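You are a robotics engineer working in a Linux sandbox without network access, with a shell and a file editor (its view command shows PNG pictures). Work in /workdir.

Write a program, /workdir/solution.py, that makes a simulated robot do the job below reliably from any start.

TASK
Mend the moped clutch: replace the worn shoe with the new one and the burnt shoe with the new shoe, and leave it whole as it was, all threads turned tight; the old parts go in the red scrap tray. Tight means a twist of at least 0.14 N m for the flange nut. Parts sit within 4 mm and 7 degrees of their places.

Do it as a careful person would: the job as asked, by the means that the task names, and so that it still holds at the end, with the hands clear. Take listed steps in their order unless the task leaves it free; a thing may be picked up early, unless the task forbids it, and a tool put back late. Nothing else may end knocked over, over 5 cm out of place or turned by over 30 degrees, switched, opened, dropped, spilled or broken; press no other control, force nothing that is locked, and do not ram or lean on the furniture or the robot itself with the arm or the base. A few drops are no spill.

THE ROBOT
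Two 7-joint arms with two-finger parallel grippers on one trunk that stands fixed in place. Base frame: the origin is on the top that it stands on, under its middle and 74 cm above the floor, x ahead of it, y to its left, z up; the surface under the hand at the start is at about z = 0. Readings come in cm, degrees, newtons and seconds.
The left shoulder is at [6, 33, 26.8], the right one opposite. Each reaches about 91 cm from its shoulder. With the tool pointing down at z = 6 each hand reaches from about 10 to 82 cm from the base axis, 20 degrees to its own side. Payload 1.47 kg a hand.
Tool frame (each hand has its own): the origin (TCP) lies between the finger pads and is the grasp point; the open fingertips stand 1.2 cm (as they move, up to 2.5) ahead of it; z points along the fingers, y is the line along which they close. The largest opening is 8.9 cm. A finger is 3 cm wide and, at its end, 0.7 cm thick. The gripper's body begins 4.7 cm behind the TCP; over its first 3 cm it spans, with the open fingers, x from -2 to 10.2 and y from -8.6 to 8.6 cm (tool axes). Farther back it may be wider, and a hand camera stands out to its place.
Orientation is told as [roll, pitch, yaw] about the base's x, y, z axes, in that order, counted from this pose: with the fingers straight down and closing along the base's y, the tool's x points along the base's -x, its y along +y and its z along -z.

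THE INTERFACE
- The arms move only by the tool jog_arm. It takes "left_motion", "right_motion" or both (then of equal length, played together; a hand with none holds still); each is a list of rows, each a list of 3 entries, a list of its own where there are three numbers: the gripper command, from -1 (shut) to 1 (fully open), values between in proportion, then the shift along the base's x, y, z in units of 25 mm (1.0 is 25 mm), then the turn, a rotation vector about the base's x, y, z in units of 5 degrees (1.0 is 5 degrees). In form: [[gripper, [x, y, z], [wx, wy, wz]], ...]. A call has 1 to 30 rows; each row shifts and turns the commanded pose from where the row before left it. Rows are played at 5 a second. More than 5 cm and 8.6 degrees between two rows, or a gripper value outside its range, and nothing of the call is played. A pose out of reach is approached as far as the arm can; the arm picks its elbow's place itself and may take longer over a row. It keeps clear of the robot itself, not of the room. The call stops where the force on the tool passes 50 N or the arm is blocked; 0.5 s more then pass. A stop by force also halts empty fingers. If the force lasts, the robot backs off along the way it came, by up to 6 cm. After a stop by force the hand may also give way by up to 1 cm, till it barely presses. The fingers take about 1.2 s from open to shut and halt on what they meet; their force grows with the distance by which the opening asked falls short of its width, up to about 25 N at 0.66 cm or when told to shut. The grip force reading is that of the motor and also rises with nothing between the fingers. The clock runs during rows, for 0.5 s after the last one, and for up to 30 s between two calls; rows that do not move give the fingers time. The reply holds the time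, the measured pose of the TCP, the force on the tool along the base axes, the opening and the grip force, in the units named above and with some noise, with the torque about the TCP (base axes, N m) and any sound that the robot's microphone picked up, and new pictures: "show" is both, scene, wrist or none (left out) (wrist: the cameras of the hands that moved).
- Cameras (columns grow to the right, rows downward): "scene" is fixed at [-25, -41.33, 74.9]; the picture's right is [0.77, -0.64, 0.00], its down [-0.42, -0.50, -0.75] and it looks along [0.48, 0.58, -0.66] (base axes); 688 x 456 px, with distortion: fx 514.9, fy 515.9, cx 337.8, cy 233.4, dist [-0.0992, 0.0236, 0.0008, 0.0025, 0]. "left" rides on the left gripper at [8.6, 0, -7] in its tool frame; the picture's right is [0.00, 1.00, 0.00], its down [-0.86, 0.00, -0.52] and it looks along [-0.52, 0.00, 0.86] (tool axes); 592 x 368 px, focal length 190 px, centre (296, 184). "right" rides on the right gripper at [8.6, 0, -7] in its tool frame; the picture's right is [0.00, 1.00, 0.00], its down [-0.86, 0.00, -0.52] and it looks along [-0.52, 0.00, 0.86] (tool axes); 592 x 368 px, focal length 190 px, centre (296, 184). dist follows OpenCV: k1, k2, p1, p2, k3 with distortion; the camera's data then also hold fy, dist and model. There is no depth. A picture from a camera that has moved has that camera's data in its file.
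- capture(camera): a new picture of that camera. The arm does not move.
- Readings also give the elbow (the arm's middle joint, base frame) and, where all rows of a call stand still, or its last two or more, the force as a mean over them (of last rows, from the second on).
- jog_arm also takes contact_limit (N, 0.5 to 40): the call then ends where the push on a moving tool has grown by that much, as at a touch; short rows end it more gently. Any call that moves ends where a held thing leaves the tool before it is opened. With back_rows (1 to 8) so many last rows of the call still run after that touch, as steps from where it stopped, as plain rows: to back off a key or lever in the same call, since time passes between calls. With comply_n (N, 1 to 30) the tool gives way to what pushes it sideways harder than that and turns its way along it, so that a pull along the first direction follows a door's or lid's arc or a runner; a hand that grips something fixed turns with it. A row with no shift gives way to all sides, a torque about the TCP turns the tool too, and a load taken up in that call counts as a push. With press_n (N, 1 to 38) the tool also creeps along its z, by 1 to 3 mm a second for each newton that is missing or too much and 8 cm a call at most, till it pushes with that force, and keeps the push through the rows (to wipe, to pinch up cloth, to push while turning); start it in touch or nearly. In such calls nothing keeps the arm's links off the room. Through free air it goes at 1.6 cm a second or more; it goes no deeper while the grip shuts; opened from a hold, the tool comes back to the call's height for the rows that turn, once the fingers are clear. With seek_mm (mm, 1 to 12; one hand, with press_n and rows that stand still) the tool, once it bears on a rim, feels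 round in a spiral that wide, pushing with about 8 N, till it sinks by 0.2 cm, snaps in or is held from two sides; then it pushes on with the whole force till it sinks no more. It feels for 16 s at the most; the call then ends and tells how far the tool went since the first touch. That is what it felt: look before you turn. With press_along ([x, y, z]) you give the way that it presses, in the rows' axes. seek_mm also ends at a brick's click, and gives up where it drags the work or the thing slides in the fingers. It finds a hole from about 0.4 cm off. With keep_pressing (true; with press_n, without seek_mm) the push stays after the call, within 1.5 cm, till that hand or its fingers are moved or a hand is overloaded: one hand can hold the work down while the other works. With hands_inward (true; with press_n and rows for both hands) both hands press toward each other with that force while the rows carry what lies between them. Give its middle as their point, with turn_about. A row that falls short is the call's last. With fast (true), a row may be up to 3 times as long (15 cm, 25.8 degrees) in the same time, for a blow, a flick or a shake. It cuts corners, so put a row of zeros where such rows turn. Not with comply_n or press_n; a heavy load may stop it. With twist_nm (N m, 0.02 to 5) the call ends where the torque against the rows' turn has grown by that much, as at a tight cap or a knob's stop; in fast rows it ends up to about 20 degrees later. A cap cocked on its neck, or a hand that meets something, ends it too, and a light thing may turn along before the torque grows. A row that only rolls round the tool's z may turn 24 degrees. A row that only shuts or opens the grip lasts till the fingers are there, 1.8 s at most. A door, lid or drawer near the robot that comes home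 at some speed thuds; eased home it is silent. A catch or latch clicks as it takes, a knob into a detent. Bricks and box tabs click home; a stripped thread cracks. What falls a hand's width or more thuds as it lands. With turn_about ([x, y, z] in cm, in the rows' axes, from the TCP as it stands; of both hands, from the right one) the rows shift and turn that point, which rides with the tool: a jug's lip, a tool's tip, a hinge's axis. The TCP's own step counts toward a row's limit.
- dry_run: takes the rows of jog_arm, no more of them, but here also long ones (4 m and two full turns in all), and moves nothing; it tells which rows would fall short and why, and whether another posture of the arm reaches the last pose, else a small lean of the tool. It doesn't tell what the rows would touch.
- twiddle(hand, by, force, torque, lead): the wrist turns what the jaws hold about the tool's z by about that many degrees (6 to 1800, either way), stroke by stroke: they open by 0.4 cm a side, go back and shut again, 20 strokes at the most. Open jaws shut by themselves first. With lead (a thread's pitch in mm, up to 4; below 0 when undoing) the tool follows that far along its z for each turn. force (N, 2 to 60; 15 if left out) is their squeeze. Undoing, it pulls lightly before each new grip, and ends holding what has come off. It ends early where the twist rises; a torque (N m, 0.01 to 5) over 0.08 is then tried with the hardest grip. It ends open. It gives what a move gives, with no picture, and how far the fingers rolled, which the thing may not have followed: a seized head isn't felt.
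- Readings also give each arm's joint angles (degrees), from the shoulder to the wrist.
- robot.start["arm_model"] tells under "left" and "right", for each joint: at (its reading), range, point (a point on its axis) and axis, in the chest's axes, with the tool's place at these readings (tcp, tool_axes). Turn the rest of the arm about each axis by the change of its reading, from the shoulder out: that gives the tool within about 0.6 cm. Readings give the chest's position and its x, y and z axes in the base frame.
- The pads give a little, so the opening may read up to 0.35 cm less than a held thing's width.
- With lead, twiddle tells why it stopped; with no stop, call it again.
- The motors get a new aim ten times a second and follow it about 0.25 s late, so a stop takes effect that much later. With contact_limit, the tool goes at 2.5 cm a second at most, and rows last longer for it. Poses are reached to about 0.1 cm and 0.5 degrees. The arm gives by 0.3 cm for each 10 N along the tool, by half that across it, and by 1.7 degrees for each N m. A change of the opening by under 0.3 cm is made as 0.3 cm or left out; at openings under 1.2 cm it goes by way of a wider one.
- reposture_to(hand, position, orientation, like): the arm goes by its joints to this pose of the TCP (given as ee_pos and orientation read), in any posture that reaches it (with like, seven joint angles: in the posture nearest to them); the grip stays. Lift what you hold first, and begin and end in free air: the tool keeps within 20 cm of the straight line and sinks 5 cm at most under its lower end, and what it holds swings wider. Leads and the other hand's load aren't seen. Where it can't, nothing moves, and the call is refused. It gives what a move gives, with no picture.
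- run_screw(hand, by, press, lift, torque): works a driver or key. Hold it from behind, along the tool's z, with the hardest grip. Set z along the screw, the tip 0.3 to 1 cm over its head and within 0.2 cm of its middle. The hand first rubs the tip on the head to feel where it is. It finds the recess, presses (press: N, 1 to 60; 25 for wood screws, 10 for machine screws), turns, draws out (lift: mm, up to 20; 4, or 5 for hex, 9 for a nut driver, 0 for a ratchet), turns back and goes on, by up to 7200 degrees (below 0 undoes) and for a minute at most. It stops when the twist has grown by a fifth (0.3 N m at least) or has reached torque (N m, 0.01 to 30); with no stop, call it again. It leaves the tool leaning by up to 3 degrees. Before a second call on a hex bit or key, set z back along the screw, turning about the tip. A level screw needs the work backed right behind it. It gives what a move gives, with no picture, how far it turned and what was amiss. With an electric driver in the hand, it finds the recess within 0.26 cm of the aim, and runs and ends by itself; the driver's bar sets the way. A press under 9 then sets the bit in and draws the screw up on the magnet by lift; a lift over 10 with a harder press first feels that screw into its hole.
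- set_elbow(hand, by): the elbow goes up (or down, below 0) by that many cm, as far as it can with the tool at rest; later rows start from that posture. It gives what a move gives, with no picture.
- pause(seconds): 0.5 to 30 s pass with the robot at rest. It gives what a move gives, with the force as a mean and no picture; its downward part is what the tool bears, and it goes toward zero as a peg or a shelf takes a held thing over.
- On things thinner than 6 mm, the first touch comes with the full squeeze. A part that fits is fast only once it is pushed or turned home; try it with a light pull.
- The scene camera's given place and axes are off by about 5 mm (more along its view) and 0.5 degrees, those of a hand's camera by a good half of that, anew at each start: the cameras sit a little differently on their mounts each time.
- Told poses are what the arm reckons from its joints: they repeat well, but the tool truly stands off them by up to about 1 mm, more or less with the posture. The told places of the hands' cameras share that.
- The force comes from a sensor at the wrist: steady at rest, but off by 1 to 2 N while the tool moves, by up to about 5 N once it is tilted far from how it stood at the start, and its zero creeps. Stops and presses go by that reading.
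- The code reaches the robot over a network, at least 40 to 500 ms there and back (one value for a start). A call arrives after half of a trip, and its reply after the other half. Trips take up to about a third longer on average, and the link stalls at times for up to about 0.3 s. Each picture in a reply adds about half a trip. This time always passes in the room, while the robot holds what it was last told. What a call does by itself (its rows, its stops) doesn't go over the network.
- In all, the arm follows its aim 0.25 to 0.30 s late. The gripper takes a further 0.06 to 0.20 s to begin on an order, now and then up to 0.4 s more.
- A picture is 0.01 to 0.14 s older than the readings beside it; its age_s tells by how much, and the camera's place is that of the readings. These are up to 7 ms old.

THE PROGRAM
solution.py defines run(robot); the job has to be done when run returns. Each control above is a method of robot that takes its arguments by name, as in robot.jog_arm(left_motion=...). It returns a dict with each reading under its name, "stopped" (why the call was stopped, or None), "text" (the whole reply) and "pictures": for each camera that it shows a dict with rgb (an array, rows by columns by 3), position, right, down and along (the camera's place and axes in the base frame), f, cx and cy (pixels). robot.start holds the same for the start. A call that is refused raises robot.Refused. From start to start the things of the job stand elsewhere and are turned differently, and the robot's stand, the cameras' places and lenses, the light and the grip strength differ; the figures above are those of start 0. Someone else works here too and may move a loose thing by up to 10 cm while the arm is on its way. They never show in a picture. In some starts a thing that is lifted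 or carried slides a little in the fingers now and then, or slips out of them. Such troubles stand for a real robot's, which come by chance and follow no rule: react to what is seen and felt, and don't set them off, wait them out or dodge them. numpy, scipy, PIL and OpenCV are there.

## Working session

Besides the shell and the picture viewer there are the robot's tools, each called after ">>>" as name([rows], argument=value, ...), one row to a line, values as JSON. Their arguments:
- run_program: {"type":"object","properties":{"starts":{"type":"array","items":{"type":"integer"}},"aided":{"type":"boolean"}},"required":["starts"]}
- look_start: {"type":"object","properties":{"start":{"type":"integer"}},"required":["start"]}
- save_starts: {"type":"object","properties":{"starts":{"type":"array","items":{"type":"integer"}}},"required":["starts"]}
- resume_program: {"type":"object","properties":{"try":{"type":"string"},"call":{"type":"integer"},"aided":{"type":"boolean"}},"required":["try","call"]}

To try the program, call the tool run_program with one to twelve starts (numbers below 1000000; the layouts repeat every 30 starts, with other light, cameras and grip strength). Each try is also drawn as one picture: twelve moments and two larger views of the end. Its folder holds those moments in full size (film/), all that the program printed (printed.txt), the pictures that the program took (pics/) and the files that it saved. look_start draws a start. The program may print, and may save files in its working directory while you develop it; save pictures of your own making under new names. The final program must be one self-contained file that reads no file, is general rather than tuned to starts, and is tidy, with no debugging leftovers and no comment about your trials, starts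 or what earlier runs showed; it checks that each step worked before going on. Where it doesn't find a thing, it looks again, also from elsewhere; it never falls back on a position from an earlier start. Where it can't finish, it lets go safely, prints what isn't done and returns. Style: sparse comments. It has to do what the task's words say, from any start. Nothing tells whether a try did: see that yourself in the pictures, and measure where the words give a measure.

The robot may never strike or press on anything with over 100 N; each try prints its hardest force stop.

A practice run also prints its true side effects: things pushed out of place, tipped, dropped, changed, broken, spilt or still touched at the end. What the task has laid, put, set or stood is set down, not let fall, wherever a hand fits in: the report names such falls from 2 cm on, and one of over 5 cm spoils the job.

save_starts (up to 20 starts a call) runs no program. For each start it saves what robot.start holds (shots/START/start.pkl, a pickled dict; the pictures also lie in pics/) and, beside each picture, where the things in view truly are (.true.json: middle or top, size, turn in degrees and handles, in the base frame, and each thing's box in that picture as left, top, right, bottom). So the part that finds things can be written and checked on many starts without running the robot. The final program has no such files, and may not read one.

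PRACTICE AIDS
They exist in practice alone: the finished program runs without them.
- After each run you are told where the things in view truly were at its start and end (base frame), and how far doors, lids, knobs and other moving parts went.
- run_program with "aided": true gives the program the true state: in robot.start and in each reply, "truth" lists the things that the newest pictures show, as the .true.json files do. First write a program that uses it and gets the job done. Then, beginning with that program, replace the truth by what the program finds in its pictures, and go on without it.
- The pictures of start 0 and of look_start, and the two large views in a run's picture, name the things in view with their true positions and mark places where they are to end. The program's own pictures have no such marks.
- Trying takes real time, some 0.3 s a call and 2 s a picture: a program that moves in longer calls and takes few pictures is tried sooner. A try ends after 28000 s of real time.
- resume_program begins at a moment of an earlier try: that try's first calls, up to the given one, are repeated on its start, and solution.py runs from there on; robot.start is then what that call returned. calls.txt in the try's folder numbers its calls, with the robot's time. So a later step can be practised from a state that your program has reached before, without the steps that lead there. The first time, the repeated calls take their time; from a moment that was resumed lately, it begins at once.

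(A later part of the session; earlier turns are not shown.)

```bash
cd /workdir && cat src/d_worker.py
```

```text
# ---------------------------------------------------------------- handling

BENCH = (-8, 56, -40, 50)
AHEAD = pose(z=-3.2)
LOOKOUTS = [tool(26, 18, 30, 0, 31), tool(24, -6, 30, 0, 31), tool(36, -10, 29, 180), tool(36, 12, 29, 180),
            tool(33, 34, 29, 180), tool(28, 22, 29, 90), tool(16, 10, 29, 130), tool(28, -16, 29, 90)]
LEANS = [DOWN @ spin([roll, pitch, 0]) for roll in range(-52, 53, 13) for pitch in range(-65, 66, 5)]


class Worker:
    """Looks for parts and moves them with the left arm."""

    def __init__(self, robot):
        self.robot = robot
        self.arm = Arm(robot, 'left')
        self.camera_error = EYE
        self.parts, self.chance = [], np.random.default_rng(0)
        self.floor = self.plate = self.tray = self.held_by = None

    @property
    def load(self):
        return next((part for part in self.parts if part.holder is self.arm), None)

    def solids(self, but=()):
        return [solid for part in self.parts if part not in but and part.holder not in but for solid in part.solids]

    def look(self):
        picture = self.robot.capture(camera='left')['pictures']['left']
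        return View(picture, self.camera_error, self.arm.pose, self.arm.width)

    # ---- getting about

    def glide(self, goal, end=None):
        arm = self.arm
        self.floor.update(self.solids(but=[arm]))
        with suppress(FellShort):
            for path in Route(arm, self.floor, self.load, goal).paths():
                low = max(T[2, 3] for T in path) < max(30, goal[2, 3], arm.z) + 2
                awkward = tilt_of(goal @ DOWN) > 35 and max(map(arm.strain, path)) > max(arm.strain(arm.aim), 20) + 10
                if low and not awkward and arm.reaches(path + ([] if end is None else line(goal, end))):
                    note('   path', len(path), ' '.join('%.0f' % T[2, 3] for T in path) if self.load else '')
                    arm.follow(path)
                    note('   at', fmt(arm.pose), arm.reading('joint angles').round())
                    return True
        return False

    def rise(self, z):
        """Goes up to z at least; after the first few cm the tool also turns straight down."""
        arm = self.arm
        clear, top = raised(arm.aim, np.clip(z - arm.z, 0, 3)), at_height(level(arm.aim), max(arm.z, z)) @ DOWN
        with suppress(FellShort):
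            arm.follow(line(arm.aim, clear) + line(clear, top))

    def straighten(self):
        """Brings the elbow upright again, at the nearest place that is easy for the arm."""
        arm = self.arm
        self.floor.update(self.solids(but=[arm]))
        easy = arm.over(arm.aim, arm.z, np.clip(arm.roll(arm.aim), -130, 130), 24)
        lift = self.floor.lift(easy[None], Route(arm, self.floor, self.load, easy).points, np.array([9]), 3.3)[0]
        easy = raised(easy, max(lift + 2, 0))
        with suppress(FellShort):
            if arm.swivel < 120 and self.glide(easy):
                return arm.reposture(easy, 35)
        self.rise(28)
        arm.reposture(arm.over(self.plate.pose, 30))

    def travel(self, goal, end=None):
        """Goes to goal over everything in the way; False if goal, or end after it, is out of reach."""
        if self.arm.swivel < (65 if self.load else 40) and self.glide(goal, end):
            return True
        if self.arm.swivel < 15:
            return False
        self.straighten()
        return self.glide(goal, end)

    def must_travel(self, goal):
        if not self.travel(goal):
            raise Mishap('there is no way to a place that the hand has to get to')

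    def overviews(self):
        """Pictures of the whole bench from above."""
        arm = self.arm
        self.rise(30)
        if not self.load:
            arm.opening = OPEN
        arm.reposture(LOOKOUTS[0])
        for lookout in LOOKOUTS:
            path = arm.sweep(lookout, 4.5)
            if arm.reaches(path):
                arm.follow(path)
                yield self.look()

    # ---- finding things

    def sightings(self, shape, views, area=BENCH, height=0., cell=.3):
        """Distinct poses at which the views show a shape, the surest first."""
        found = []
        for view in views:
            for score, T in spot(shape, view, area, height, cell):
                hiding = [apply(T, solid) for solid in shape.solids + shape.covers]
                fit = Fit([(shape, EYE)], [view], T, (.5, .5, 0, 0, 0, 6), hiding, (4, 3, 2, 1.5))
                if fit.good:
                    found.append((score * fit.share ** 2, fit.pose))
        ranked = [T for _, T in sorted(found, key=lambda sighting: -sighting[0])]
        return [T for k, T in enumerate(ranked) if all(apart(T, other) > shape.spacing / 2 for other in ranked[:k])]

    def refit(self, part, views, spread, reaches=(6, 4, 2.5, 1.5)):
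        """Corrects the pose of a part that is about where it is thought to be."""
        fit = Fit([(part.shape, EYE)], views, part.pose, spread, self.solids(), reaches)
        note('refit', part.name, fit, part.pose)
        if fit.good:
            part.place(fit.pose, part.holder)
        return fit.good

    def sight_clutch(self):
        """Takes a picture and sets the clutch where it is for the arm's present posture."""
        view = self.look()
        self.refit(self.plate, [view], (.1, .1, .07, 0, 0, .1))
        return view

    def sight_load(self, view):
        """Finds how the held part sits in the fingers."""
        part, pinch = self.load, self.arm.pose @ pose(z=1.7)
        shape, held = part.shape, inv(pinch) @ part.pose

        def fitted(offset):
            solids = [apply(pinch @ offset, solid) for solid in shape.solids]
            return Fit([(shape, offset)], [view], pinch, shape.play, solids, (10, 7, 4, 2.5, 1.5)), offset

        fit, offset = fitted(held)
        if not fit.good:
            slides = map(nudge, itertools.product((0, .6, -.6), [0], (0, .5, 1.1), [0], (0, 10, -10), [0]))
            fit, offset = max((fitted(slide @ held @ turn) for slide in slides for turn in shape.turns),
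                              key=lambda option: option[0].good * option[0].share * option[0].count)
        note('held', part.name, fit, pinch, fmt(inv(held) @ offset))
        if fit.good:
            part.place(fit.pose @ offset, self.arm)
        return fit.good

    def recognise(self, part, view, reach):
        """Looks in one picture for a loose part within reach of where it was."""
        shape, was = part.shape, part.pose
        if self.refit(part, [view], (.4, .4, .03, 0, 0, 4)):
            return True
        x, y = was[:2, 3]
        twins = [other.pose for other in self.parts if other.shape is shape and other is not part]
        area = (max(x - reach, BENCH[0]), min(x + reach, BENCH[1]), max(y - reach, BENCH[2]), min(y + reach, BENCH[3]))
        for T in self.sightings(shape, [view], area):
            if all(apart(T, twin) > shape.spacing / 2 for twin in twins):
                part.lay(T, was)
                note('   moved', part.name, fmt(was), fmt(part.pose))
                return True
        return False

    def search(self, part):
        if not any(self.recognise(part, view, 99) for view in self.overviews()):
            raise Mishap(f'the {part.name} is not to be seen')

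    def circle(self, T, height, rolls, back=0.):
        """Pictures of a place from several sides."""
        self.floor.update(self.solids(but=[self.arm]))
        stations = [self.arm.over(T, height, roll, 23) @ pose(x=back) for roll in rolls]
        free = [station for station in stations if self.floor.room(apply(station, hand_points(OPEN))) > 0]
        return [self.look() for station in free if self.travel(station)]

    def evidence(self, part, view):
        """For each of the part's hues, how much each pixel speaks for that hue of the part being there."""
        others = [other for other in self.parts if other is not part]
        known, unknown = view.cover(self.solids(but=[part]) + ROBOT), self.floor.unknown(view)
        ends = view.cover([apply(self.tray.pose, end) for end in TRAY.ends]) & ~view.fingers
        bare, images = ~known & ~unknown, []
        for hue in part.shape.hues:
            alike = view.cover([s for other in others if hue in other.shape.hues for s in other.solids] + ROBOT, 2)
            has = cv2.morphologyEx(view.colours[hue], cv2.MORPH_CLOSE, np.ones((4, 4), np.uint8))
            has = np.maximum(has, .8 * bare * (1 - view.colours['mat']))
            sure = np.select([alike, unknown], [.05, .1 if hue == 'plain' else .4], 1)
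            if hue == 'plain' and ends.any():
                sure = np.where(ends, sure * view.darker(ends), sure)
            if hue in PLATE.hues:
                above = [s for other in others if other is not self.plate for s in other.solids]
                plate = view.cover([apply(self.plate.pose, oblong(4.9, 6.7, .8))], 0) & ~view.cover(above)
                has, sure = np.where(plate, has * view.unlike(plate), has), np.where(plate | view.cover(above, -1), 1, sure)
            images.append(np.where(view.fingers, 0, has * sure - (1 - has) * np.where(bare, 1, .5)).astype(np.float32))
        return images

    def rested(self, shape, T):
        """A pose near T at which a shape lies still on the bare mat, or T where it leans on something."""
        up = max(shape.rests, key=lambda up: up @ T[2, :3])
        turn = np.degrees(np.cross(T[:3, :3] @ up, [0, 0, 1]))
        middle, body = apply(T, shape.middle), apply(T, shape.points)
        level_pose = pose(*middle) @ spin(turn) @ pose(*-middle) @ T
        level_pose = raised(level_pose, -apply(level_pose, shape.points)[:, 2].min())
        moved = abs(apply(level_pose, shape.points) - body)[:, 2].max()
        return level_pose if moved < (.35 if self.floor.under(body, 1).any() else .8) else T

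    def examine(self, part, views, reach):
        """Finds how a fallen part lies within reach of where it is thought to be, and how sure that is."""
        shape = part.shape
        self.floor.update(self.solids(but=[part]))
        evidence, found = [self.evidence(part, view) for view in views], []
        for tilt in (0, 90, 180):
            guess, score = match_outline(shape, views, evidence, part.pose, reach, self.floor, tilt)
            for T in (self.rested(shape, guess @ alike) for alike in shape.lookalikes):
                fit = Fit([(shape, EYE)], views, T, (.3, .3, .3, 5, 5, 5), self.solids(but=[part]), (4, 3, 2, 1.5))
                T = self.rested(shape, fit.pose) if fit.good else T
                doubts = (fit.share < .6 and abs(T[2, 2]) > .9) + sum(T[2, :3] @ was[2, :3] > .7 for was in part.missed_at)
                found.append((score + .5 * max(fit.share - .55, 0) * fit.good - .08 * doubts, score, T))
        _, score, T = max(found, key=lambda option: option[0])
        return T, score

    def locate(self, part):
        """Finds a part that may have fallen anywhere: near where it was, on the whole bench, or about the clutch."""
        was, sides, best, sure = at_height(level(part.pose), 0), (130, 45, -45, -130), None, .08
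        self.rise(19)
        self.arm.opening = OPEN
        for centre, views, reach, doubt in ((was, lambda: self.circle(was, 19, sides), 22, 0),
                                            (was, self.overviews, 45, .15),
                                            (self.plate.pose, lambda: self.circle(self.plate.pose, 17, sides, 4), 10, 0)):
            part.place(centre)
            views = list(views())
            T, score = self.examine(part, views, reach) if len(views) > 1 else (None, 0)
            if score - doubt > sure:
                best, sure = T, score - doubt
            if sure > .3:
                break
        if best is not None:
            part.place(best)
            if not part.upright or part.shape in (NUT, SPRING) or sure < .3:
                body = apply(best, part.shape.points)
                views = self.circle(pose(*body.mean(0)), max(body[:, 2].max() + 7, 13), (-130, -65, 0, 65, 130), 3)
                best, sure = self.examine(part, views, 3) if len(views) > 2 else (best, sure)
        part.place(best if sure > .08 else was)
        if sure <= .08:
            raise Mishap(f'the {part.name} is not to be seen')
        if part.upright:
            part.lay(best, was)

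    # ---- picking up and putting down

    def approach(self, part, grips, rise):
        """Brings the hand to rise before the best of the grips that can be had, and returns that grip, if any."""
        arm, options = self.arm, []
        self.floor.update(self.solids(but=[part, part.holder or part]))
        for grip in grips:
            T = part.pose @ grip.pose
            room = self.floor.room(apply(T, grip.hand))
            if room >= 0 and arm.strain(T) < 50:
                options.append((grip.cost + arm.strain(T) + 20 * (grip is not part.grip) + 14 / (room + .25), grip))
        for _, grip in sorted(options, key=lambda option: option[0])[:30]:
            T, arm.opening = part.pose @ grip.pose, grip.opening
            if self.travel(raised(T @ AHEAD, rise - 3.2), T):
                note('approach', part.name, _, len(options), grip.width, fmt(T))
                return grip
        return None

    def grasp(self, part, grip):
        """Goes down over the part and shuts the fingers; backs off if it is not between them."""
        arm, hover, goal = self.arm, self.arm.aim, part.pose @ grip.pose
        above = at_height(goal @ AHEAD, arm.z)
        arm.follow(line(arm.aim, above) + line(above, goal @ AHEAD, .5), contact_limit=5)
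        arm.settle(goal @ AHEAD, .07)
        arm.lower(goal, 4, .35)
        offset, short = inv(arm.pose) @ part.pose, arm.z - goal[2, 3]
        if short < .4 and abs(arm.grip(0) - grip.width) < .6 and arm.width > .1:
            arm.held_width, part.holder, part.offset, self.held_by = arm.width, arm, offset, grip
            part.missed_at = []
            note('gripped', part.name, arm.width, short, arm.reading('wrist_force'))
            return True
        note('missed', part.name, arm.width, short)
        part.missed_at.append(part.pose)
        arm.grip(grip.opening)
        arm.follow(line(arm.aim, arm.aim @ AHEAD, .8) + line(arm.aim @ AHEAD, hover))
        return False

    @cached_property
    def leans(self):
        """The leans of the tool that the arm can take over the mat."""
        places = [pose(*self.arm.shoulder + polar(32, -45)[:2], 4, yaw) for yaw in range(0, 360, 15)]
        return np.array([lean for lean in LEANS if min(self.arm.strain(T @ lean) for T in places) < 11])

    def righted(self, shape, grip, hand, most=66):
        """The pose on the mat, about the origin, that is nearest to upright with the tool leaning by less than most."""
        if tilt_of(grip @ DOWN) < min(most, 30) and apply(grip, hand)[:, 2].min() > -.2:
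            return EYE
        poses = self.leans @ inv(grip)
        bottom = (poses[:, 2, :3] @ shape.points.T).min(1) + poses[:, 2, 3]
        gap = np.maximum(bottom - (self.leans[:, 2, :3] @ hand.T).min(1), 0)
        lean = np.degrees(np.arccos(np.clip(-self.leans[:, 2, 2], -1, 1)))
        slope = np.maximum(abs(poses[:, 2, 0]), abs(self.leans[:, 2, 1]))
        unfit = np.sum([gap > shape.fall, lean > most, slope > shape.slope], 0)
        tilt = np.arccos(np.clip(poses[:, 2, 2], -1, 1))
        if shape.rolls:
            from_rest = np.arccos(np.clip(poses[:, 2, :3] @ shape.rests.T, -1, 1))
            tilt = np.arccos(shape.rests[from_rest.argmin(1), 2].clip(-1, 1)) + 2.4 * from_rest.min(1)
        k = np.argmin(tilt + .1 * gap + 9 * unfit)
        return pose(*-apply(poses[k], shape.points).mean(0)[:2], gap[k] - bottom[k]) @ poses[k]

    def odd_grips(self, part):
        """Grips for a part that lies anyhow, those that let it be turned upright being the cheaper."""
        (skin, normals), T = part.shape.skin, part.pose
        middle, skin = skin.mean(0), skin[normals[:, 2] > -.9]
        on_pad = [*itertools.product((1.1, .7, .4), (0, .7, -.7)), (.3, 1.22), (.3, -1.22)]
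        for (point, axis, width), side, lean, (depth, off) in itertools.product(
                part.shape.pinches, (1, -1), (0, 15, -15, 28, -28, 45, -45), on_pad):
            x, y, z = side * T[:3, :3] @ axis
            if abs(z) < .65:
                opening = max(width + 1.3, 2.2)
                hand = tool(*apply(T, point), np.degrees(np.arctan2(-x, y))) @ spin([np.degrees(np.arcsin(-z)), 0, 0])
                hand = hand @ spin([0, lean, 0]) @ pose(x=off, z=depth - fingertip(width))
                along, across, ahead = apply(inv(hand) @ T, skin).T
                struck = (abs(along) < 1.6) & (ahead < fingertip(width)) & (abs(abs(across) - opening / 2 - 1) < 1.2)
                if not struck.any() and ahead.min() > -4 and self.floor.room(apply(hand, hand_points(width))) >= 0:
                    grip = Grip(inv(T) @ hand, width, opening)
                    tilt = tilt_of(self.righted(part.shape, grip.pose, grip.hand))
                    grip.cost = (.2 * abs(lean) + 35 * abs(z) - 12 * depth + 4 * abs(off) + 2 * norm(middle - point)
                                 + .3 * tilt + 12 * (tilt > 39) + 35 * (tilt > max(39, tilt_of(T) - 40)))
                    yield grip

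    def drag(self, part):
        """Moves a part that leaves no room for the fingers into the open, from behind or else by pressing on it."""
        skin, tip, strokes = apply(part.pose, part.shape.skin[0][:400]), fingertip(0), {}
        top = skin[np.argmax(skin[:, 2] - .5 * norm(skin[:, :2] - skin.mean(0)[:2], axis=1))]
        fingers = np.vstack([finger_points(0, side) for side in (1, -1)])
        for way in ring(1, n=12):
            cost = 30 * self.floor.crowding(skin, 3.5 * way) + self.chance.uniform(0, 20)
            for back, yaw, lean in itertools.product((0, 1.3, 2, 3, 4), range(0, 360, 30), (0, 15, -15, 30, -30)):
                hand = tool(*top - back * way - [0, 0, .6 * (back > 0)], yaw, lean) @ pose(1.3 * np.sign(lean), 0, -tip)
                along, across, ahead = apply(inv(hand), skin).T
                struck = (abs(along) < 1.6) & (ahead < tip) & (abs(across) < .8 + .7 * np.minimum(tip - ahead, 2))
                in_line = (abs(np.cross(way, skin - top)[:, 2]) < .7) & (skin[:, 2] > top[2] - .5)
                if not back or ((top - skin[in_line]) @ way > back - 2.5).any() and not struck.any():
                    shift = (3.5 + (back > 0)) * way
                    crowding = self.floor.crowding(apply(hand, fingers), shift)
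                    touch = Grip(inv(part.pose) @ hand, 0, 0, cost + 60 * crowding + .5 * abs(lean) + 30 * (back == 0))
                    strokes[touch] = shift, back == 0
        arm, touch = self.arm, self.approach(part, strokes, 5)
        if not touch:
            raise Mishap(f'the {part.name} is out of reach')
        goal, (shift, pressing) = part.pose @ touch.pose, strokes[touch]
        arm.follow(line(arm.aim, raised(goal, 1.5), .8), contact_limit=4)
        arm.lower(raised(goal, -.8 * pressing), 2)
        options = dict(press_n=3, press_along=[0, 0, -1]) if pressing else dict(contact_limit=8)
        arm.play(line(arm.aim, pose(*shift) @ arm.aim, .25), **options)
        note('dragged', part.name, shift, pressing, fmt(goal), fmt(arm.pose), arm.reply['stopped'])
        arm.go(raised(arm.aim, 3), .6)

    def make_room(self, part):
        """Takes away a loose part that is in the way of the fingers, or else moves the part itself."""
        body = apply(part.pose, part.shape.points)
        for other in self.parts:
            if other is not part and other.upright and other.shape.grips:
                if cdist(body, apply(other.pose, other.shape.points)).min() < 2.5:
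                    grip = self.approach(other, other.shape.grips, 6.5)
                    if grip and self.refit(other, [self.look()], (.4, .4, .03, 0, 0, 4)) and self.grasp(other, grip):
                        self.draw(other)
                        return self.park(other)
        self.drag(part)

    def pick(self, part):
        """Picks a loose part up, if possible with its own grip."""
        for _ in range(10):
            grip, was = part.upright and self.approach(part, part.shape.grips, 6.5), part.pose
            if grip and self.recognise(part, self.look(), 13):
                shift, rotation = difference(was @ grip.pose, part.pose @ grip.pose)
                if norm(shift) < 1.2 and norm(rotation) < 10 and self.grasp(part, grip):
                    return
                if len(part.missed_at) < 2:
                    continue
            elif grip:
                part.missed_at.append(was)
            else:
                self.floor.update(self.solids(but=[part]))
                grip = self.approach(part, list(self.odd_grips(part)), 5)
                if not grip:
                    self.make_room(part)
                elif self.grasp(part, grip):
                    return self.draw(part)
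            self.locate(part)
        raise Mishap(f'the {part.name} could not be picked up')

    def reach_for(self, part, grips, rise):
        """Hovers over a part on the clutch and takes a close look."""
        part.grip = self.approach(part, grips, rise)
        if not part.grip:
            raise Mishap(f'the {part.name} is out of reach')
        self.refit(part, [self.sight_clutch()], (.1, .1, .03, 0, 0, 2), (3, 2, 1.5))

    def draw(self, part):
        """Lifts the held part straight off what it lies on."""
        rise = part.shape.rise + .5 if apart(part.pose, self.plate.pose) < 6 else 2
        if self.arm.follow(line(self.arm.aim, raised(self.arm.aim, rise), .35), contact_limit=20):
            self.release(part, part.pose)
            raise Mishap(f'the {part.name} is stuck')

    def lift_off(self, part):
        for _ in range(3):
            self.reach_for(part, part.shape.grips[:part.shape.seated_grips], 6)
            if self.grasp(part, part.grip):
                return self.draw(part)
        raise Mishap(f'the {part.name} could not be gripped')

    def fetch(self, part):
        """Gets the part in hand from wherever it is."""
        if part.holder is self.plate:
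            self.lift_off(part)
        elif part is not self.load:
            self.pick(part)

    def release(self, part, T, holder=None):
        part.place(T, holder)
        self.arm.grip(self.held_by.opening)
        with suppress(FellShort):
            self.arm.follow(line(self.arm.aim, raised(self.arm.aim @ pose(z=-2.5), .5), .6))

    def let_go(self):
        """After a slip: lowers what may still hang in the fingers, and finds the part."""
        arm, part = self.arm, self.load
        part.place(part.pose)
        width = arm.grip(0)
        if width > .15:
            arm.lower(at_height(arm.aim, 3), 3, .4)
            arm.grip(min(width + 1.5, OPEN))
        self.locate(part)

    def set_down(self, part, place, tries):
        """Lowers the held part till it stands; False if it meets something too early. Later tries allow for a slide."""
        arm, hover = self.arm, self.arm.aim
        goal = place @ inv(part.offset)
        if arm.follow(line(arm.aim, raised(goal, min(1.2 + .7 * tries, 3.2)), .4), contact_limit=4):
            arm.go(hover)
            return False
        if tilt_of(place) < 3:
            arm.lower(raised(goal, -.8), 2.5, .18)
        else:  # the force reading wanders while the tool leans far
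            arm.lower(goal, 7, .18)
        note('set down', part.name, arm.z - goal[2, 3], fmt(part.pose), fmt(arm.pose))
        self.release(part, pose(*part.pose[:2, 3] - place[:2, 3]) @ place)
        return True

    def carry(self, part, *rankings):
        """Carries the held part over the first place in the rankings that is in reach, and returns that place."""
        for places in rankings:
            within = (T for T in places if self.arm.strain(T @ inv(part.offset)) < 12)
            for place in itertools.islice(within, 16):
                goal = place @ inv(part.offset)
                if self.travel(raised(goal, 3.5), goal):
                    return place
        raise Mishap(f'there is no place for the {part.name}')

    def places(self, part, rest):
        """Places on free mat for the held part to rest at, the best first, with room for the hand to take it again."""
        arm, floor, hand, upright, ranked = self.arm, self.floor, rest @ inv(part.offset), tilt_of(rest) < 3, []
        own = part.grip or part.shape.grips[0]
        points = np.vstack([apply(rest, part.shape.points), apply(hand, self.held_by.hand),
                            part.shape.points, apply(own.pose, hand_points(own.opening))]) + [0, 0, .05]
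        for x, y in itertools.product(range(10, 52, 2), range(-36, 44, 2)):
            reach, from_other_arm = arm.bearing(pose(x, y))[0], arm.bearing(pose(x, -y))[0]
            if 23 < reach < 66 and from_other_arm > 22 and floor.room(np.array([[x, y, 0.]])) == 4:
                cost = .3 * apart(pose(x, y), self.plate.pose)
                if not upright:
                    cramped = (floor.under(ring(10.5, centre=(x, y, 0)), 2) > 7).mean()
                    cost = 60 * cramped + .3 * abs(reach - 42) + self.chance.uniform(0, 8)
                for turn in range(-180, 180, 30 if upright else 15):
                    T = pose(x, y, 0, yaw_of(arm.pose) - yaw_of(hand) + turn)
                    room = floor.room(apply(T, points))
                    if room > 0:
                        ranked.append((cost + 30 / room + (abs(turn) / 90 if upright else self.chance.uniform(0, 4)), T))
        for _, T in sorted(ranked, key=lambda option: option[0]):
            if not upright or arm.strain(T @ own.pose) < 4:
                yield T @ rest

    def park(self, part):
        """Sets the held part down on free mat, as near to upright as may be."""
        rests = [self.righted(part.shape, inv(part.offset), self.held_by.hand, most) for most in (66, 61, 56, 50, 15)]
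        taken = []
        for tries in range(4):
            self.floor.update(self.solids(but=[self.arm]) + taken)
            place = self.carry(part, *(self.places(part, rest) for rest in rests))
            if self.set_down(part, place, tries):
                if self.held_by not in part.shape.grips:
                    self.locate(part)
                elif not part.upright:
                    part.place(at_height(level(part.pose), 0))
                return
            taken += [apply(place, prism(ring(6), 0, 3))]
        raise Mishap(f'the {part.name} could not be set down')

    def insert(self, part, seat):
        """Lowers the held part onto its seat on the clutch; True if it has gone home."""
        arm, shape = self.arm, part.shape
        self.must_travel(raised(self.plate.pose @ seat @ inv(part.offset), shape.rise + 1.2))
        for tries, miss in enumerate([np.zeros(3)] * 2 + list(ring(.13, n=4))):
            if not self.sight_load(self.sight_clutch()):
                break
            goal, spiral = pose(*miss) @ self.plate.pose @ seat @ inv(part.offset), shape.spirals[tries > 0]
            arm.settle(raised(goal, shape.rise))
            note('insert', part.name, fmt(goal), fmt(arm.pose))
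            arm.lower(raised(goal, -.25), shape.push, .15 if shape.rise < 3 else .25)
            note('   down', arm.z - goal[2, 3], fmt(arm.pose), arm.reading('wrist_force'), arm.reading('moment'))
            if spiral and arm.z > goal[2, 3] + shape.home / 2:
                arm.play([arm.aim] * 2, press_n=shape.push, press_along=[0, 0, -1], seek_mm=spiral)
                note('   sought', arm.z - goal[2, 3], fmt(arm.pose), arm.reply['stopped'])
            if arm.z < goal[2, 3] + shape.home:
                return True
            arm.follow(line(arm.aim, raised(goal, shape.rise + .4), .5))
        return False

    def bring_home(self, part, seat):
        """Ends with the part held on its seat; if the grip is of no use, it is set down and gripped anew."""
        for _ in range(8):
            self.fetch(part)
            if self.held_by is part.grip and self.insert(part, seat):
                return
            self.park(part)
        raise Mishap(f'the {part.name} does not go into its place')

    def sits(self, part, seat, turn=5.):
        """Checks from two sides that a part lies on its seat, and notes where it is."""
        views = self.circle(self.plate.pose, 16, (45, -45))
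        if not views:
            raise Mishap('the clutch is not to be seen')
        self.refit(self.plate, views, (.1, .1, .07, 0, 0, .1))
        seen = self.refit(part, views, (.15, .15, .3, 4, 4, 3))
        error = inv(seat) @ part.offset
        note('sits', part.name, fmt(error))
        if not seen or error[2, 3] > .4 or tilt_of(error) > 5 + 7 * (part.shape is SPRING):
            self.locate(part)
            return False
        part.offset = at_height(level(part.offset), seat[2, 3])
        self.refit(part, views, (.1, .1, .03, 0, 0, 2), (3, 2, 1.5))
        note('     ', part.name, fmt(inv(seat) @ part.offset))
        return apart(seat, part.offset) < .3 and abs(wrap(yaw_of(part.offset) - yaw_of(seat))) < turn
```

```bash
cd /workdir && cat src/e_repair.py src/c_bench.py src/f_run.py
```

```text
# ---------------------------------------------------------------- the repair

BELL_SEAT, NUT_SEAT = pose(z=3.56), pose(z=8.6)
SHOE_SEATS = [pose(z=3.5, yaw=yaw) for yaw in (-90, 90)]
SPRING_SEATS = [pose(yaw=yaw) @ pose(y=2.728, z=5.34) for yaw in (-5, 175)]
SWING = 45.
THREAD, PITCH, TORQUE = .85, 1.25, .22


def swung(angle):
    """A shoe's move as it swings out about its pin."""
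    return pose(*PIVOT, -angle) @ pose(*-PIVOT)


class Repair(Worker):
    def add(self, name, shape, offset, holder=None):
        self.parts.append(Part(name, shape, offset, holder))
        return self.parts[-1]

    def survey(self):
        right = Arm(self.robot, 'right')
        right.go(at_height(right.aim, 36))
        right.reposture(tool(38, -38, 36, 180))
        self.views = []
        for view in self.overviews():
            self.views.append(view)
            if len(self.views) >= 5:
                plates, trays, shoes = (self.sightings(shape, self.views, cell=.4) for shape in (PLATE, TRAY, SHOE))
                if plates and trays and len(shoes) > 1:
                    break
        else:
            raise Mishap('the clutch, the tray and two new shoes are not all to be seen')
        self.plate = self.add('clutch', PLATE, pose(*plates[0][:3, 3], wrap(yaw_of(plates[0]), 180)))
        self.tray = self.add('scrap tray', TRAY, trays[0])
        self.new = [self.add('new shoe', SHOE, T) for T in shoes[:2]]
        self.old = [self.add('old shoe', OLD_SHOE, seat, self.plate) for seat in SHOE_SEATS]
        self.springs = [self.add('spring', SPRING, seat, self.plate) for seat in SPRING_SEATS]
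        self.bell = self.add('bell', BELL, BELL_SEAT, self.plate)
        self.nut = self.add('nut', NUT, NUT_SEAT, self.plate)
        self.add('carrier', CARRIER, EYE, self.plate)
        self.floor = Floor(self.views, self.solids())

    def calibrate(self):
        """Finds how the hand camera sits on its mount from four sides of the clutch."""
        views = self.circle(self.plate.pose, 17, (135, 45, -45, -135))
        members = [(PLATE, EYE), (BELL, BELL_SEAT), (NUT, NUT_SEAT)]

        def fitted(start):
            self.plate.place(start)
            return Fit(members, views, start, (1, 1, 0, 0, 0, 3), self.solids(), (10, 8, 6, 4, 2.5, 1.5, 1.5), (.3,) * 6)

        if len(views) < 3:
            raise Mishap('the clutch cannot be looked at from all sides')
        starts = [pose(x, y) @ self.plate.pose for x, y in itertools.product(np.linspace(-1.6, 1.6, 5), repeat=2)]
        fit = fitted(max(map(fitted, starts), key=lambda option: option.count).pose)
        if not fit.good:
            raise Mishap('the clutch does not look as it should')
        note('calibrated', len(views), fit, self.plate.pose, fit.mount[:3, 3], difference(EYE, fit.mount)[1])
        self.camera_error = fit.mount
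        self.plate.place(fit.pose)
        for view in self.views:
            view.camera = view.camera @ fit.mount
        for part in [self.tray] + self.new:
            self.refit(part, self.views, (.5, .5, 0, 0, 0, 3))

    def undo_nut(self):
        """Unscrews the nut two turns at a time, each from the far side of the wrist's range."""
        arm, nut = self.arm, self.nut
        self.reach_for(nut, sorted(NUT.grips, key=lambda grip: abs(arm.roll(nut.pose @ grip.pose) + 90))[:1], 3.5)
        start = nut.pose @ nut.grip.pose
        arm.settle(raised(start, 2))
        arm.lower(start)
        for turns in range(2, 20, 2):
            stopped = arm.call('twiddle', hand=arm.hand, by=-720, force=30, lead=-PITCH)
            note('twiddle', stopped, fmt(arm.pose), arm.width, arm.reading('joint angles').round())
            if 'come off' in stopped:
                arm.opening, arm.held_width, self.held_by = 0, arm.width, nut.grip
                nut.holder, nut.offset = arm, inv(nut.grip.pose)
                return self.draw(nut)
            arm.follow(arm.sweep(raised(start, min(turns * PITCH / 10, THREAD)), 1))
        raise Mishap('the nut does not come off')

    def put_aside(self, part):
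        if part is self.nut and part.holder is self.plate:
            self.undo_nut()
        for _ in range(8):
            if part.upright:
                return
            self.fetch(part)
            self.park(part)
        raise Mishap(f'the {part.name} does not come to lie upright')

    def tell_shoes_apart(self):
        """Puts the worn shoe first: the burnt one is the darker."""
        self.must_travel(self.arm.over(self.plate.pose, 17))
        view = self.sight_clutch()
        faces = {shoe: apply(shoe.pose, SHOE.face)[None] for shoe in self.old}
        self.old.sort(key=lambda shoe: -np.median(view.sample(view.light, faces[shoe])))
        note('shades', [float(np.median(view.sample(view.light, faces[shoe]))) for shoe in self.old], fmt(self.old[0].pose))
        self.old[0].name, self.old[1].name = 'worn shoe', 'burnt shoe'

    def sight_swing(self, shoe):
        """Takes a picture and finds how far a shoe is swung out; False if that is not to be seen."""
        views, spread, was = [self.sight_clutch()], (.1, .1, .1, 2, 2, 3), shoe.offset
        for offset in [was] + [shoe.seat @ swung(angle) for angle in range(0, 60, 5)]:
            shoe.offset = offset
            if self.refit(shoe, views, spread):
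                return True
        shoe.offset = was
        return False

    def swing(self, shoe, end, slack=0.):
        """Swings a shoe about its pin to an angle, lifting it a little by its free post."""
        arm = self.arm

        def pinch(angle, side, lift=0.):
            return self.plate.pose @ shoe.seat @ swung(angle) @ tool(*POSTS[1, :2], 4.55 + lift, side)

        def angle():
            return wrap(yaw_of(shoe.seat) - yaw_of(shoe.offset))

        sides = sorted((156.25, -23.75), key=lambda side: max(arm.strain(pinch(a, side)) for a in (0, SWING)))
        for _ in range(5):
            arm.opening, expected = 2., angle()
            side = next((side for side in sides if self.travel(pinch(expected, side, 4.5), pinch(end, side))), None)
            if side is None:
                raise Mishap(f'the {shoe.name} is out of reach')
            seen, start = self.sight_swing(shoe), angle()
            if seen and abs(start - end) < slack:
                return
            if abs(start - expected) > 8:
                continue
            arm.settle(pinch(start, side, 1.4), .08)
            arm.lower(pinch(start, side))
            done = .25 < arm.grip(0) < .7
            if done:
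                path = [pinch(a, side, .3) for a in np.linspace(start, end, 2 + int(abs(end - start) / 3.5))]
                done = not arm.follow(line(arm.aim, path[0], .15) + path, contact_limit=12) and arm.width > .25
                if done:
                    arm.settle(pinch(end, side, .3), limit=4)
                    arm.lower(pinch(end, side, .08), 5)
                shoe.offset = shoe.seat @ swung(end + wrap(yaw_of(pinch(end, side)) - yaw_of(arm.pose)))
            note('swung', done, start, arm.width, fmt(arm.pose), fmt(pinch(end, side)), arm.reading('wrist_force'))
            arm.grip(2.)
            arm.follow(line(arm.aim, raised(arm.aim, 2), .6))
            if done:
                return
            if not seen:
                return self.locate(shoe)
        raise Mishap(f'the {shoe.name} does not swing on its pin')

    def scrap(self, shoe):
        """Lays the held shoe in the tray, as far back as it goes, and sees how it lies."""
        grip, hand, taken = inv(shoe.offset), self.held_by.hand, []
        rest = self.righted(shoe.shape, grip, hand, 30 if tilt_of(grip @ DOWN) < 30 else 1)
        rest = pose(*-apply(rest, shoe.shape.points).mean(0)[:2]) @ rest
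        points = np.vstack([shoe.shape.points, apply(grip, hand)])
        for tries in range(5):
            self.floor.update(self.solids(but=[self.arm]) + taken)
            ranked = []
            for x, y, yaw in itertools.product(np.arange(-6, 6.1, .5), (-2, -1, 0, 1, 2), range(0, 360, 15)):
                T = self.tray.pose @ pose(x, y, .4, yaw) @ rest
                room = self.floor.room(apply(T, points))
                if room > 0:
                    ranked.append((6 / min(room, 1) - apply(T, shoe.shape.points)[:, 0].min(), T))
            place = self.carry(shoe, (T for _, T in sorted(ranked, key=lambda option: option[0])))
            was, view = self.tray.pose, self.look()
            if self.held_by in SHOE.grips:
                self.sight_load(view)
            if not self.refit(self.tray, [view], (.4, .4, 0, 0, 0, 3), (14, 9, 6, 4, 2.5, 1.5)):
                self.search(self.tray)
            elif self.set_down(shoe, self.tray.pose @ inv(was) @ place, tries):
                views = self.circle(pose(*apply(shoe.pose, shoe.shape.middle)), 14, (45, -45), 2)
                if not views or not self.refit(shoe, views, (.4, .4, .1, 2, 2, 4)):
                    self.locate(shoe)
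                return
            else:
                taken.append(prism(ring(2, centre=apply(place, shoe.shape.middle)), 0, 3))
        raise Mishap(f'the {shoe.name} could not be laid in the tray')

    def in_tray(self, shoe):
        body = apply(inv(self.tray.pose) @ shoe.pose, shoe.shape.points)
        return not shoe.holder and (abs(body[:, :2]) < [9.6, 7.6]).all()

    def remove_shoe(self, shoe):
        if shoe.holder is self.plate:
            self.swing(shoe, SWING, 4)
        for tries in range(5):
            try:
                self.fetch(shoe)
            except Mishap:
                if not self.in_tray(shoe):
                    raise
            else:
                on_edge = abs(shoe.pose[2, 2]) < .7
                (self.park if on_edge and tries < 2 else self.scrap)(shoe)
            if self.in_tray(shoe):
                return shoe.place(shoe.pose, self.tray)
        raise Mishap(f'the {shoe.name} does not lie in the tray')

    def fit_shoe(self, k):
        shoe = self.new[k]
        shoe.seat, shoe.grip = self.old[k].seat, self.old[k].grip
        for _ in range(4):
            if shoe.holder is not self.plate:
                self.bring_home(shoe, shoe.seat @ swung(SWING))
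                self.release(shoe, shoe.pose, self.plate)
            self.swing(shoe, 0)
            if shoe.holder is self.plate and self.sits(shoe, shoe.seat, 1.3):
                return
        raise Mishap('a new shoe does not sit right')

    def refit_part(self, part, seat):
        for _ in range(4):
            self.bring_home(part, seat)
            self.release(part, self.plate.pose @ seat, self.plate)
            if self.sits(part, seat):
                return
        raise Mishap(f'the {part.name} does not sit right')

    def fit_spring(self, k):
        spring = self.springs[k]
        posts = np.vstack([apply(shoe.offset, POSTS) for shoe in self.new])
        ends = np.array([posts[norm(posts - eye, axis=1).argmin()] for eye in apply(spring.seat, SPRING.eyes)])
        x, y, _ = ends[0] - ends[1]
        note('span', np.hypot(x, y))
        self.refit_part(spring, pose(*ends.mean(0)[:2], spring.seat[2, 3], np.degrees(np.arctan2(y, x))))

    def tighten_nut(self):
        """Screws the nut down from the start of its thread; True if it has come to be tight on the bell."""
        arm, nut, start = self.arm, self.nut, self.arm.aim
        arm.held_width = 0
        for _ in range(8):
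            stopped = arm.call('twiddle', hand=arm.hand, by=720, force=30, lead=PITCH, torque=TORQUE)
            note('twiddle', stopped, fmt(arm.pose), arm.width, arm.reading('joint angles').round())
            arm.opening, gap = nut.grip.opening, arm.z - (self.plate.pose @ nut.seat @ inv(nut.offset))[2, 3]
            if stopped or gap < -.3:
                break
            arm.follow(arm.sweep(at_height(start, arm.z), 1))
        note('gap', gap)
        self.release(nut, at_height(level(nut.pose), nut.seat[2, 3] + max(gap, 0)), self.plate)
        return 'torque asked for' in stopped and gap < .3

    def fit_nut(self):
        arm, nut = self.arm, self.nut
        starts = [raised(nut.seat, THREAD) @ pose(yaw=yaw) for yaw in range(0, 360, 60)]
        for _ in range(3):
            if nut.holder is self.plate:
                self.undo_nut()
            self.bring_home(nut, min(starts, key=lambda T: abs(arm.roll(self.plate.pose @ T @ nut.grip.pose) - 90)))
            if self.tighten_nut():
                return
        raise Mishap('the nut is not tight')

    def steps(self):
        yield 'finding the parts', self.survey
        yield 'measuring the clutch', self.calibrate
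        for part in [self.nut, self.bell] + self.springs:
            yield f'taking the {part.name} off', partial(self.put_aside, part)
        yield 'telling the old shoes apart', self.tell_shoes_apart
        for k, old in enumerate(self.old):
            yield f'scrapping the {old.name}', partial(self.remove_shoe, old)
            yield f'fitting a new shoe for the {old.name}', partial(self.fit_shoe, k)
        for k in (0, 1):
            yield 'hooking a spring on', partial(self.fit_spring, k)
        yield 'putting the bell on', partial(self.refit_part, self.bell, BELL_SEAT)
        yield 'tightening the nut', self.fit_nut

    def persist(self, step):
        """Does a step; goes on with it after a slip, and tries once more after another mishap."""
        slips, retries = 6, 1
        while True:
            try:
                return step()
            except Dropped:
                note('DROPPED', self.load.name, fmt(self.load.pose), self.arm.width)
                slips -= 1
                self.let_go()
                if not slips:
                    raise
            except Mishap:
                note('MISHAP', repr(__import__('sys').exc_info()[1]))
                retries -= 1
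                if retries < 0 or not self.floor:
                    raise
                self.rise(16)

    def withdraw(self):
        """Puts down what is still in the hand and takes the hand clear."""
        if self.load:
            with suppress(Mishap, self.robot.Refused):
                self.park(self.load)
        if self.load:
            self.arm.lower(at_height(self.arm.aim, 2.6), 3, .4)
            self.release(self.load, self.load.pose)
        self.rise(24)


# ---------------------------------------------------------------- the bench

class Part:
    """A thing and where it is: on the bench, or riding on a holder (the clutch, the tray or the arm)."""

    def __init__(self, name, shape, offset, holder=None):
        self.name, self.shape, self.offset, self.holder = name, shape, offset, holder
        self.seat, self.grip, self.missed_at = offset, None, []

    @property
    def pose(self):
        return self.holder.pose @ self.offset if self.holder else self.offset

    @property
    def solids(self):
        T = self.pose
        return [apply(T, solid) for solid in self.shape.solids]

    @property
    def upright(self):
        """Whether it lies the right way up on the bare mat."""
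        return not self.holder and self.offset[2, 3] < .2 and tilt_of(self.offset) < 3

    def place(self, T, holder=None):
        self.offset, self.holder = inv(holder.pose) @ T if holder else T, holder

    def lay(self, T, was):
        """Places it upright at T, in the one of its like-looking turns that is nearest to how it was."""
        self.place(pose(*T[:3, 3], yaw_of(was) + wrap(yaw_of(T) - yaw_of(was), self.shape.period)))


ROBOT = [prism(ring(5.6), 0, 5), prism(oblong(10, 2.8) - [3, 0, 0], 0, 10.5), prism(ring(3, centre=(-2, -2, 0)), 0, 40),
         *[prism(ring(radius, centre=(6, y, 0)), 0, top) for y in (33, -33) for radius, top in ((6.6, 2), (5, 40))]]


class Floor:
    """Heights over the bench. What is neither bare mat nor a known solid counts as a steep hill."""
    cell, corner, cells = .5, np.array([-25., -60., 0]), (220, 270)
    margins = [0, .5, 1, 1.5, 2, 3, 4]

    def __init__(self, views, solids):
        grid = np.dstack([*np.indices(self.cells) * self.cell, np.zeros(self.cells)]) + self.corner
        bare = np.max([view.sample(view.colours['mat'], grid) for view in views], 0) > .5
        known = cv2.dilate(self.stamped(np.zeros(self.cells, np.float32), solids), self.disc(2)) > 0
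        unknown = cv2.morphologyEx((~bare & ~known).astype(np.uint8), cv2.MORPH_OPEN, self.disc(1))
        self.hills = 3 * self.cell * cv2.distanceTransform(unknown, cv2.DIST_L2, 5)
        self.update(solids)

    def disc(self, radius):
        return cv2.getStructuringElement(cv2.MORPH_ELLIPSE, (2 * round(radius / self.cell) + 1,) * 2)

    def index(self, points):
        cells = np.round((points[..., :2] - self.corner[:2]) / self.cell).astype(np.int32)
        return np.clip(cells, 0, np.array(self.cells, np.int32) - 1)

    def stamped(self, heights, solids):
        for solid in solids + ROBOT:
            layer = np.zeros_like(heights)
            cv2.fillConvexPoly(layer, cv2.convexHull(self.index(solid)[:, ::-1].copy()), float(solid[:, 2].max()))
            heights = np.maximum(heights, layer)
        return heights

    def update(self, solids):
        heights = self.stamped(self.hills, solids)
        self.layers = np.array([cv2.dilate(heights, self.disc(margin)) for margin in self.margins])

    def hill(self, points):
        cells = self.index(points)
        return self.hills[cells[..., 0], cells[..., 1]]

    def unknown(self, view):
        """Mask of the pixels that look at a hill."""
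        return np.any([self.hill(view.ground(z)) > z for z in (0, 2, 4, 6, 9)], 0)

    def under(self, points, margin):
        """The greatest height near each point; margin counts through the margins."""
        cells = self.index(points)
        return self.layers[margin, cells[..., 0], cells[..., 1]]

    def room(self, points):
        """How far points stay sideways from anything higher, up to 4 cm; -1 if they meet something."""
        clear = (self.under(points, slice(None)) < points[:, 2] + .1).all(1)
        return self.margins[clear.sum() - 1] if clear[0] else -1

    def crowding(self, points, shift):
        """Grows with what points would meet while they shift, and with what stands round them at the end."""
        met = sum(np.clip(self.under(points + shift * part, 0) - points[:, 2], 0, 1).mean() for part in (.25, .5, .75, 1))
        return 5 * met + np.clip(self.under(points + shift, slice(None)) - points[:, 2], 0, 1).mean()

    def lift(self, poses, points, from_end, lowest):
        """How far each pose has to rise for its points to pass over everything, more closely near a way's ends."""
        moved = points @ poses[:, :3, :3].transpose(0, 2, 1) + poses[:, None, :3, 3]
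        care = np.minimum(from_end, 3)[:, None]
        ground = self.under(moved, care.astype(int)) + 1 + .2 * care
        return (np.maximum(ground, np.minimum(lowest, 4 * from_end[:, None])) - moved[..., 2]).max(1)


class Route:
    """Ways from where the arm is to a goal. With a load they keep low and over bare mat, where a fall does no harm."""

    def __init__(self, arm, floor, load, goal):
        self.arm, self.floor, self.load = arm, floor, load
        self.ends = np.array([arm.unfold(arm.aim), arm.unfold(goal)])
        points = [hand_points(arm.width), finger_points(arm.opening or 1, 1), finger_points(arm.opening or 1, -1)]
        self.points = np.vstack(points + ([apply(load.offset, load.shape.points)] if load else []))

    def from_end(self, way):
        return np.min([distance + angle / 8 for distance, angle in (Arm.spans(way, end) for end in self.ends)], 0)

    def heights(self, way):
        """The least height of the tool at each station."""
        return way[:, 6] + self.floor.lift(self.arm.fold(way), self.points, self.from_end(way), 3.3 if self.load else 5.5)

    def detour(self):
        """The best way through a lattice of reaches, bearings and stages of the wrist's turn."""
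        stages = np.linspace(*self.ends, 2 + int(norm(np.diff(self.ends[:, 2:6], axis=0)) / 15))
        reaches = np.union1d(self.ends[:, 0], np.arange(20, 70, 2))
        bearings = np.union1d(self.ends[:, 1], np.arange(-120, 40, 3))
        lattice = np.tile(stages[:, None, None], (1, len(reaches), len(bearings), 1))
        lattice[..., 0], lattice[..., 1] = reaches[:, None], bearings
        shape, stations = lattice.shape[:3], lattice.reshape(-1, 7)
        heights = np.concatenate([self.heights(layer.reshape(-1, 7)) for layer in lattice])
        excess = heights - heights.min() if self.load else .15 * np.maximum(heights - self.ends[:, 6].max(), 0)
        toll = 1 + excess + .4 * excess ** 2 + .5 * np.maximum(23 - stations[:, 0], 0)
        numbers = np.pad(np.arange(len(stations)).reshape(shape), 1, constant_values=-1)
        onward = np.array([np.roll(numbers, move, (0, 1, 2))[1:-1, 1:-1, 1:-1].ravel()
                           for move in itertools.product((0, -1), (-1, 0, 1), (-1, 0, 1)) if any(move)])
        here, there = np.nonzero(onward >= 0)[1], onward[onward >= 0]
        distance, angle = Arm.spans(stations[here], stations[there])
        cost = (np.hypot(distance, angle / 4) + .5 * abs(heights[here] - heights[there])) * (toll[here] + toll[there])
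        first, last = (np.ravel_multi_index((stage, reaches.searchsorted(end[0]), bearings.searchsorted(end[1])), shape)
                       for stage, end in zip((0, shape[0] - 1), self.ends))
        _, before = csgraph.dijkstra(csr_matrix((cost + 1e-6, (here, there)), (len(stations),) * 2), indices=first,
                                     return_predecessors=True)
        chain = [last]
        while chain[0] != first:
            chain.insert(0, before[chain[0]])
        return stations[chain]

    def path(self, way):
        """Poses along a way, with its corners rounded, at heights that clear everything."""
        way = self.arm.pace(way, .6, 3)
        way[1:-1] = gaussian_filter1d(way, 1.2, 0, mode='nearest')[1:-1]
        heights = np.maximum(self.heights(way), 0 if self.load else np.linspace(*self.ends[:, 6], len(way)))
        heights[[0, -1]] = self.ends[:, 6]
        rows = np.arange(len(way))
        way[:, 6] = (heights - .8 * np.maximum(abs(rows - rows[:, None]) - 1, 0)).max(1)
        way = np.vstack([self.ends[0], way, self.ends[1]])
        steps = np.minimum(1.2 + .5 * self.from_end(way[1:]), 2.5 if self.load else 4)
        return list(self.arm.fold(self.arm.pace(way, steps))[1:])

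    def paths(self):
        yield self.path(self.detour())
        yield self.path(self.ends)


def run(robot):
    repair = Repair(robot)
    steps = repair.steps()
    for name, step in steps:
        try:
            repair.persist(step)
        except (Mishap, robot.Refused) as reason:
            rest = [later for later, _ in steps] if repair.floor else ['the whole repair']
            print(f'Stopped because {reason}. Not done: {"; ".join([name] + rest)}.')
            break
    else:
        print('The clutch has both new shoes, its nut is tight, and the old shoes are in the tray.')
    with suppress(Mishap, robot.Refused):
        repair.withdraw()
```

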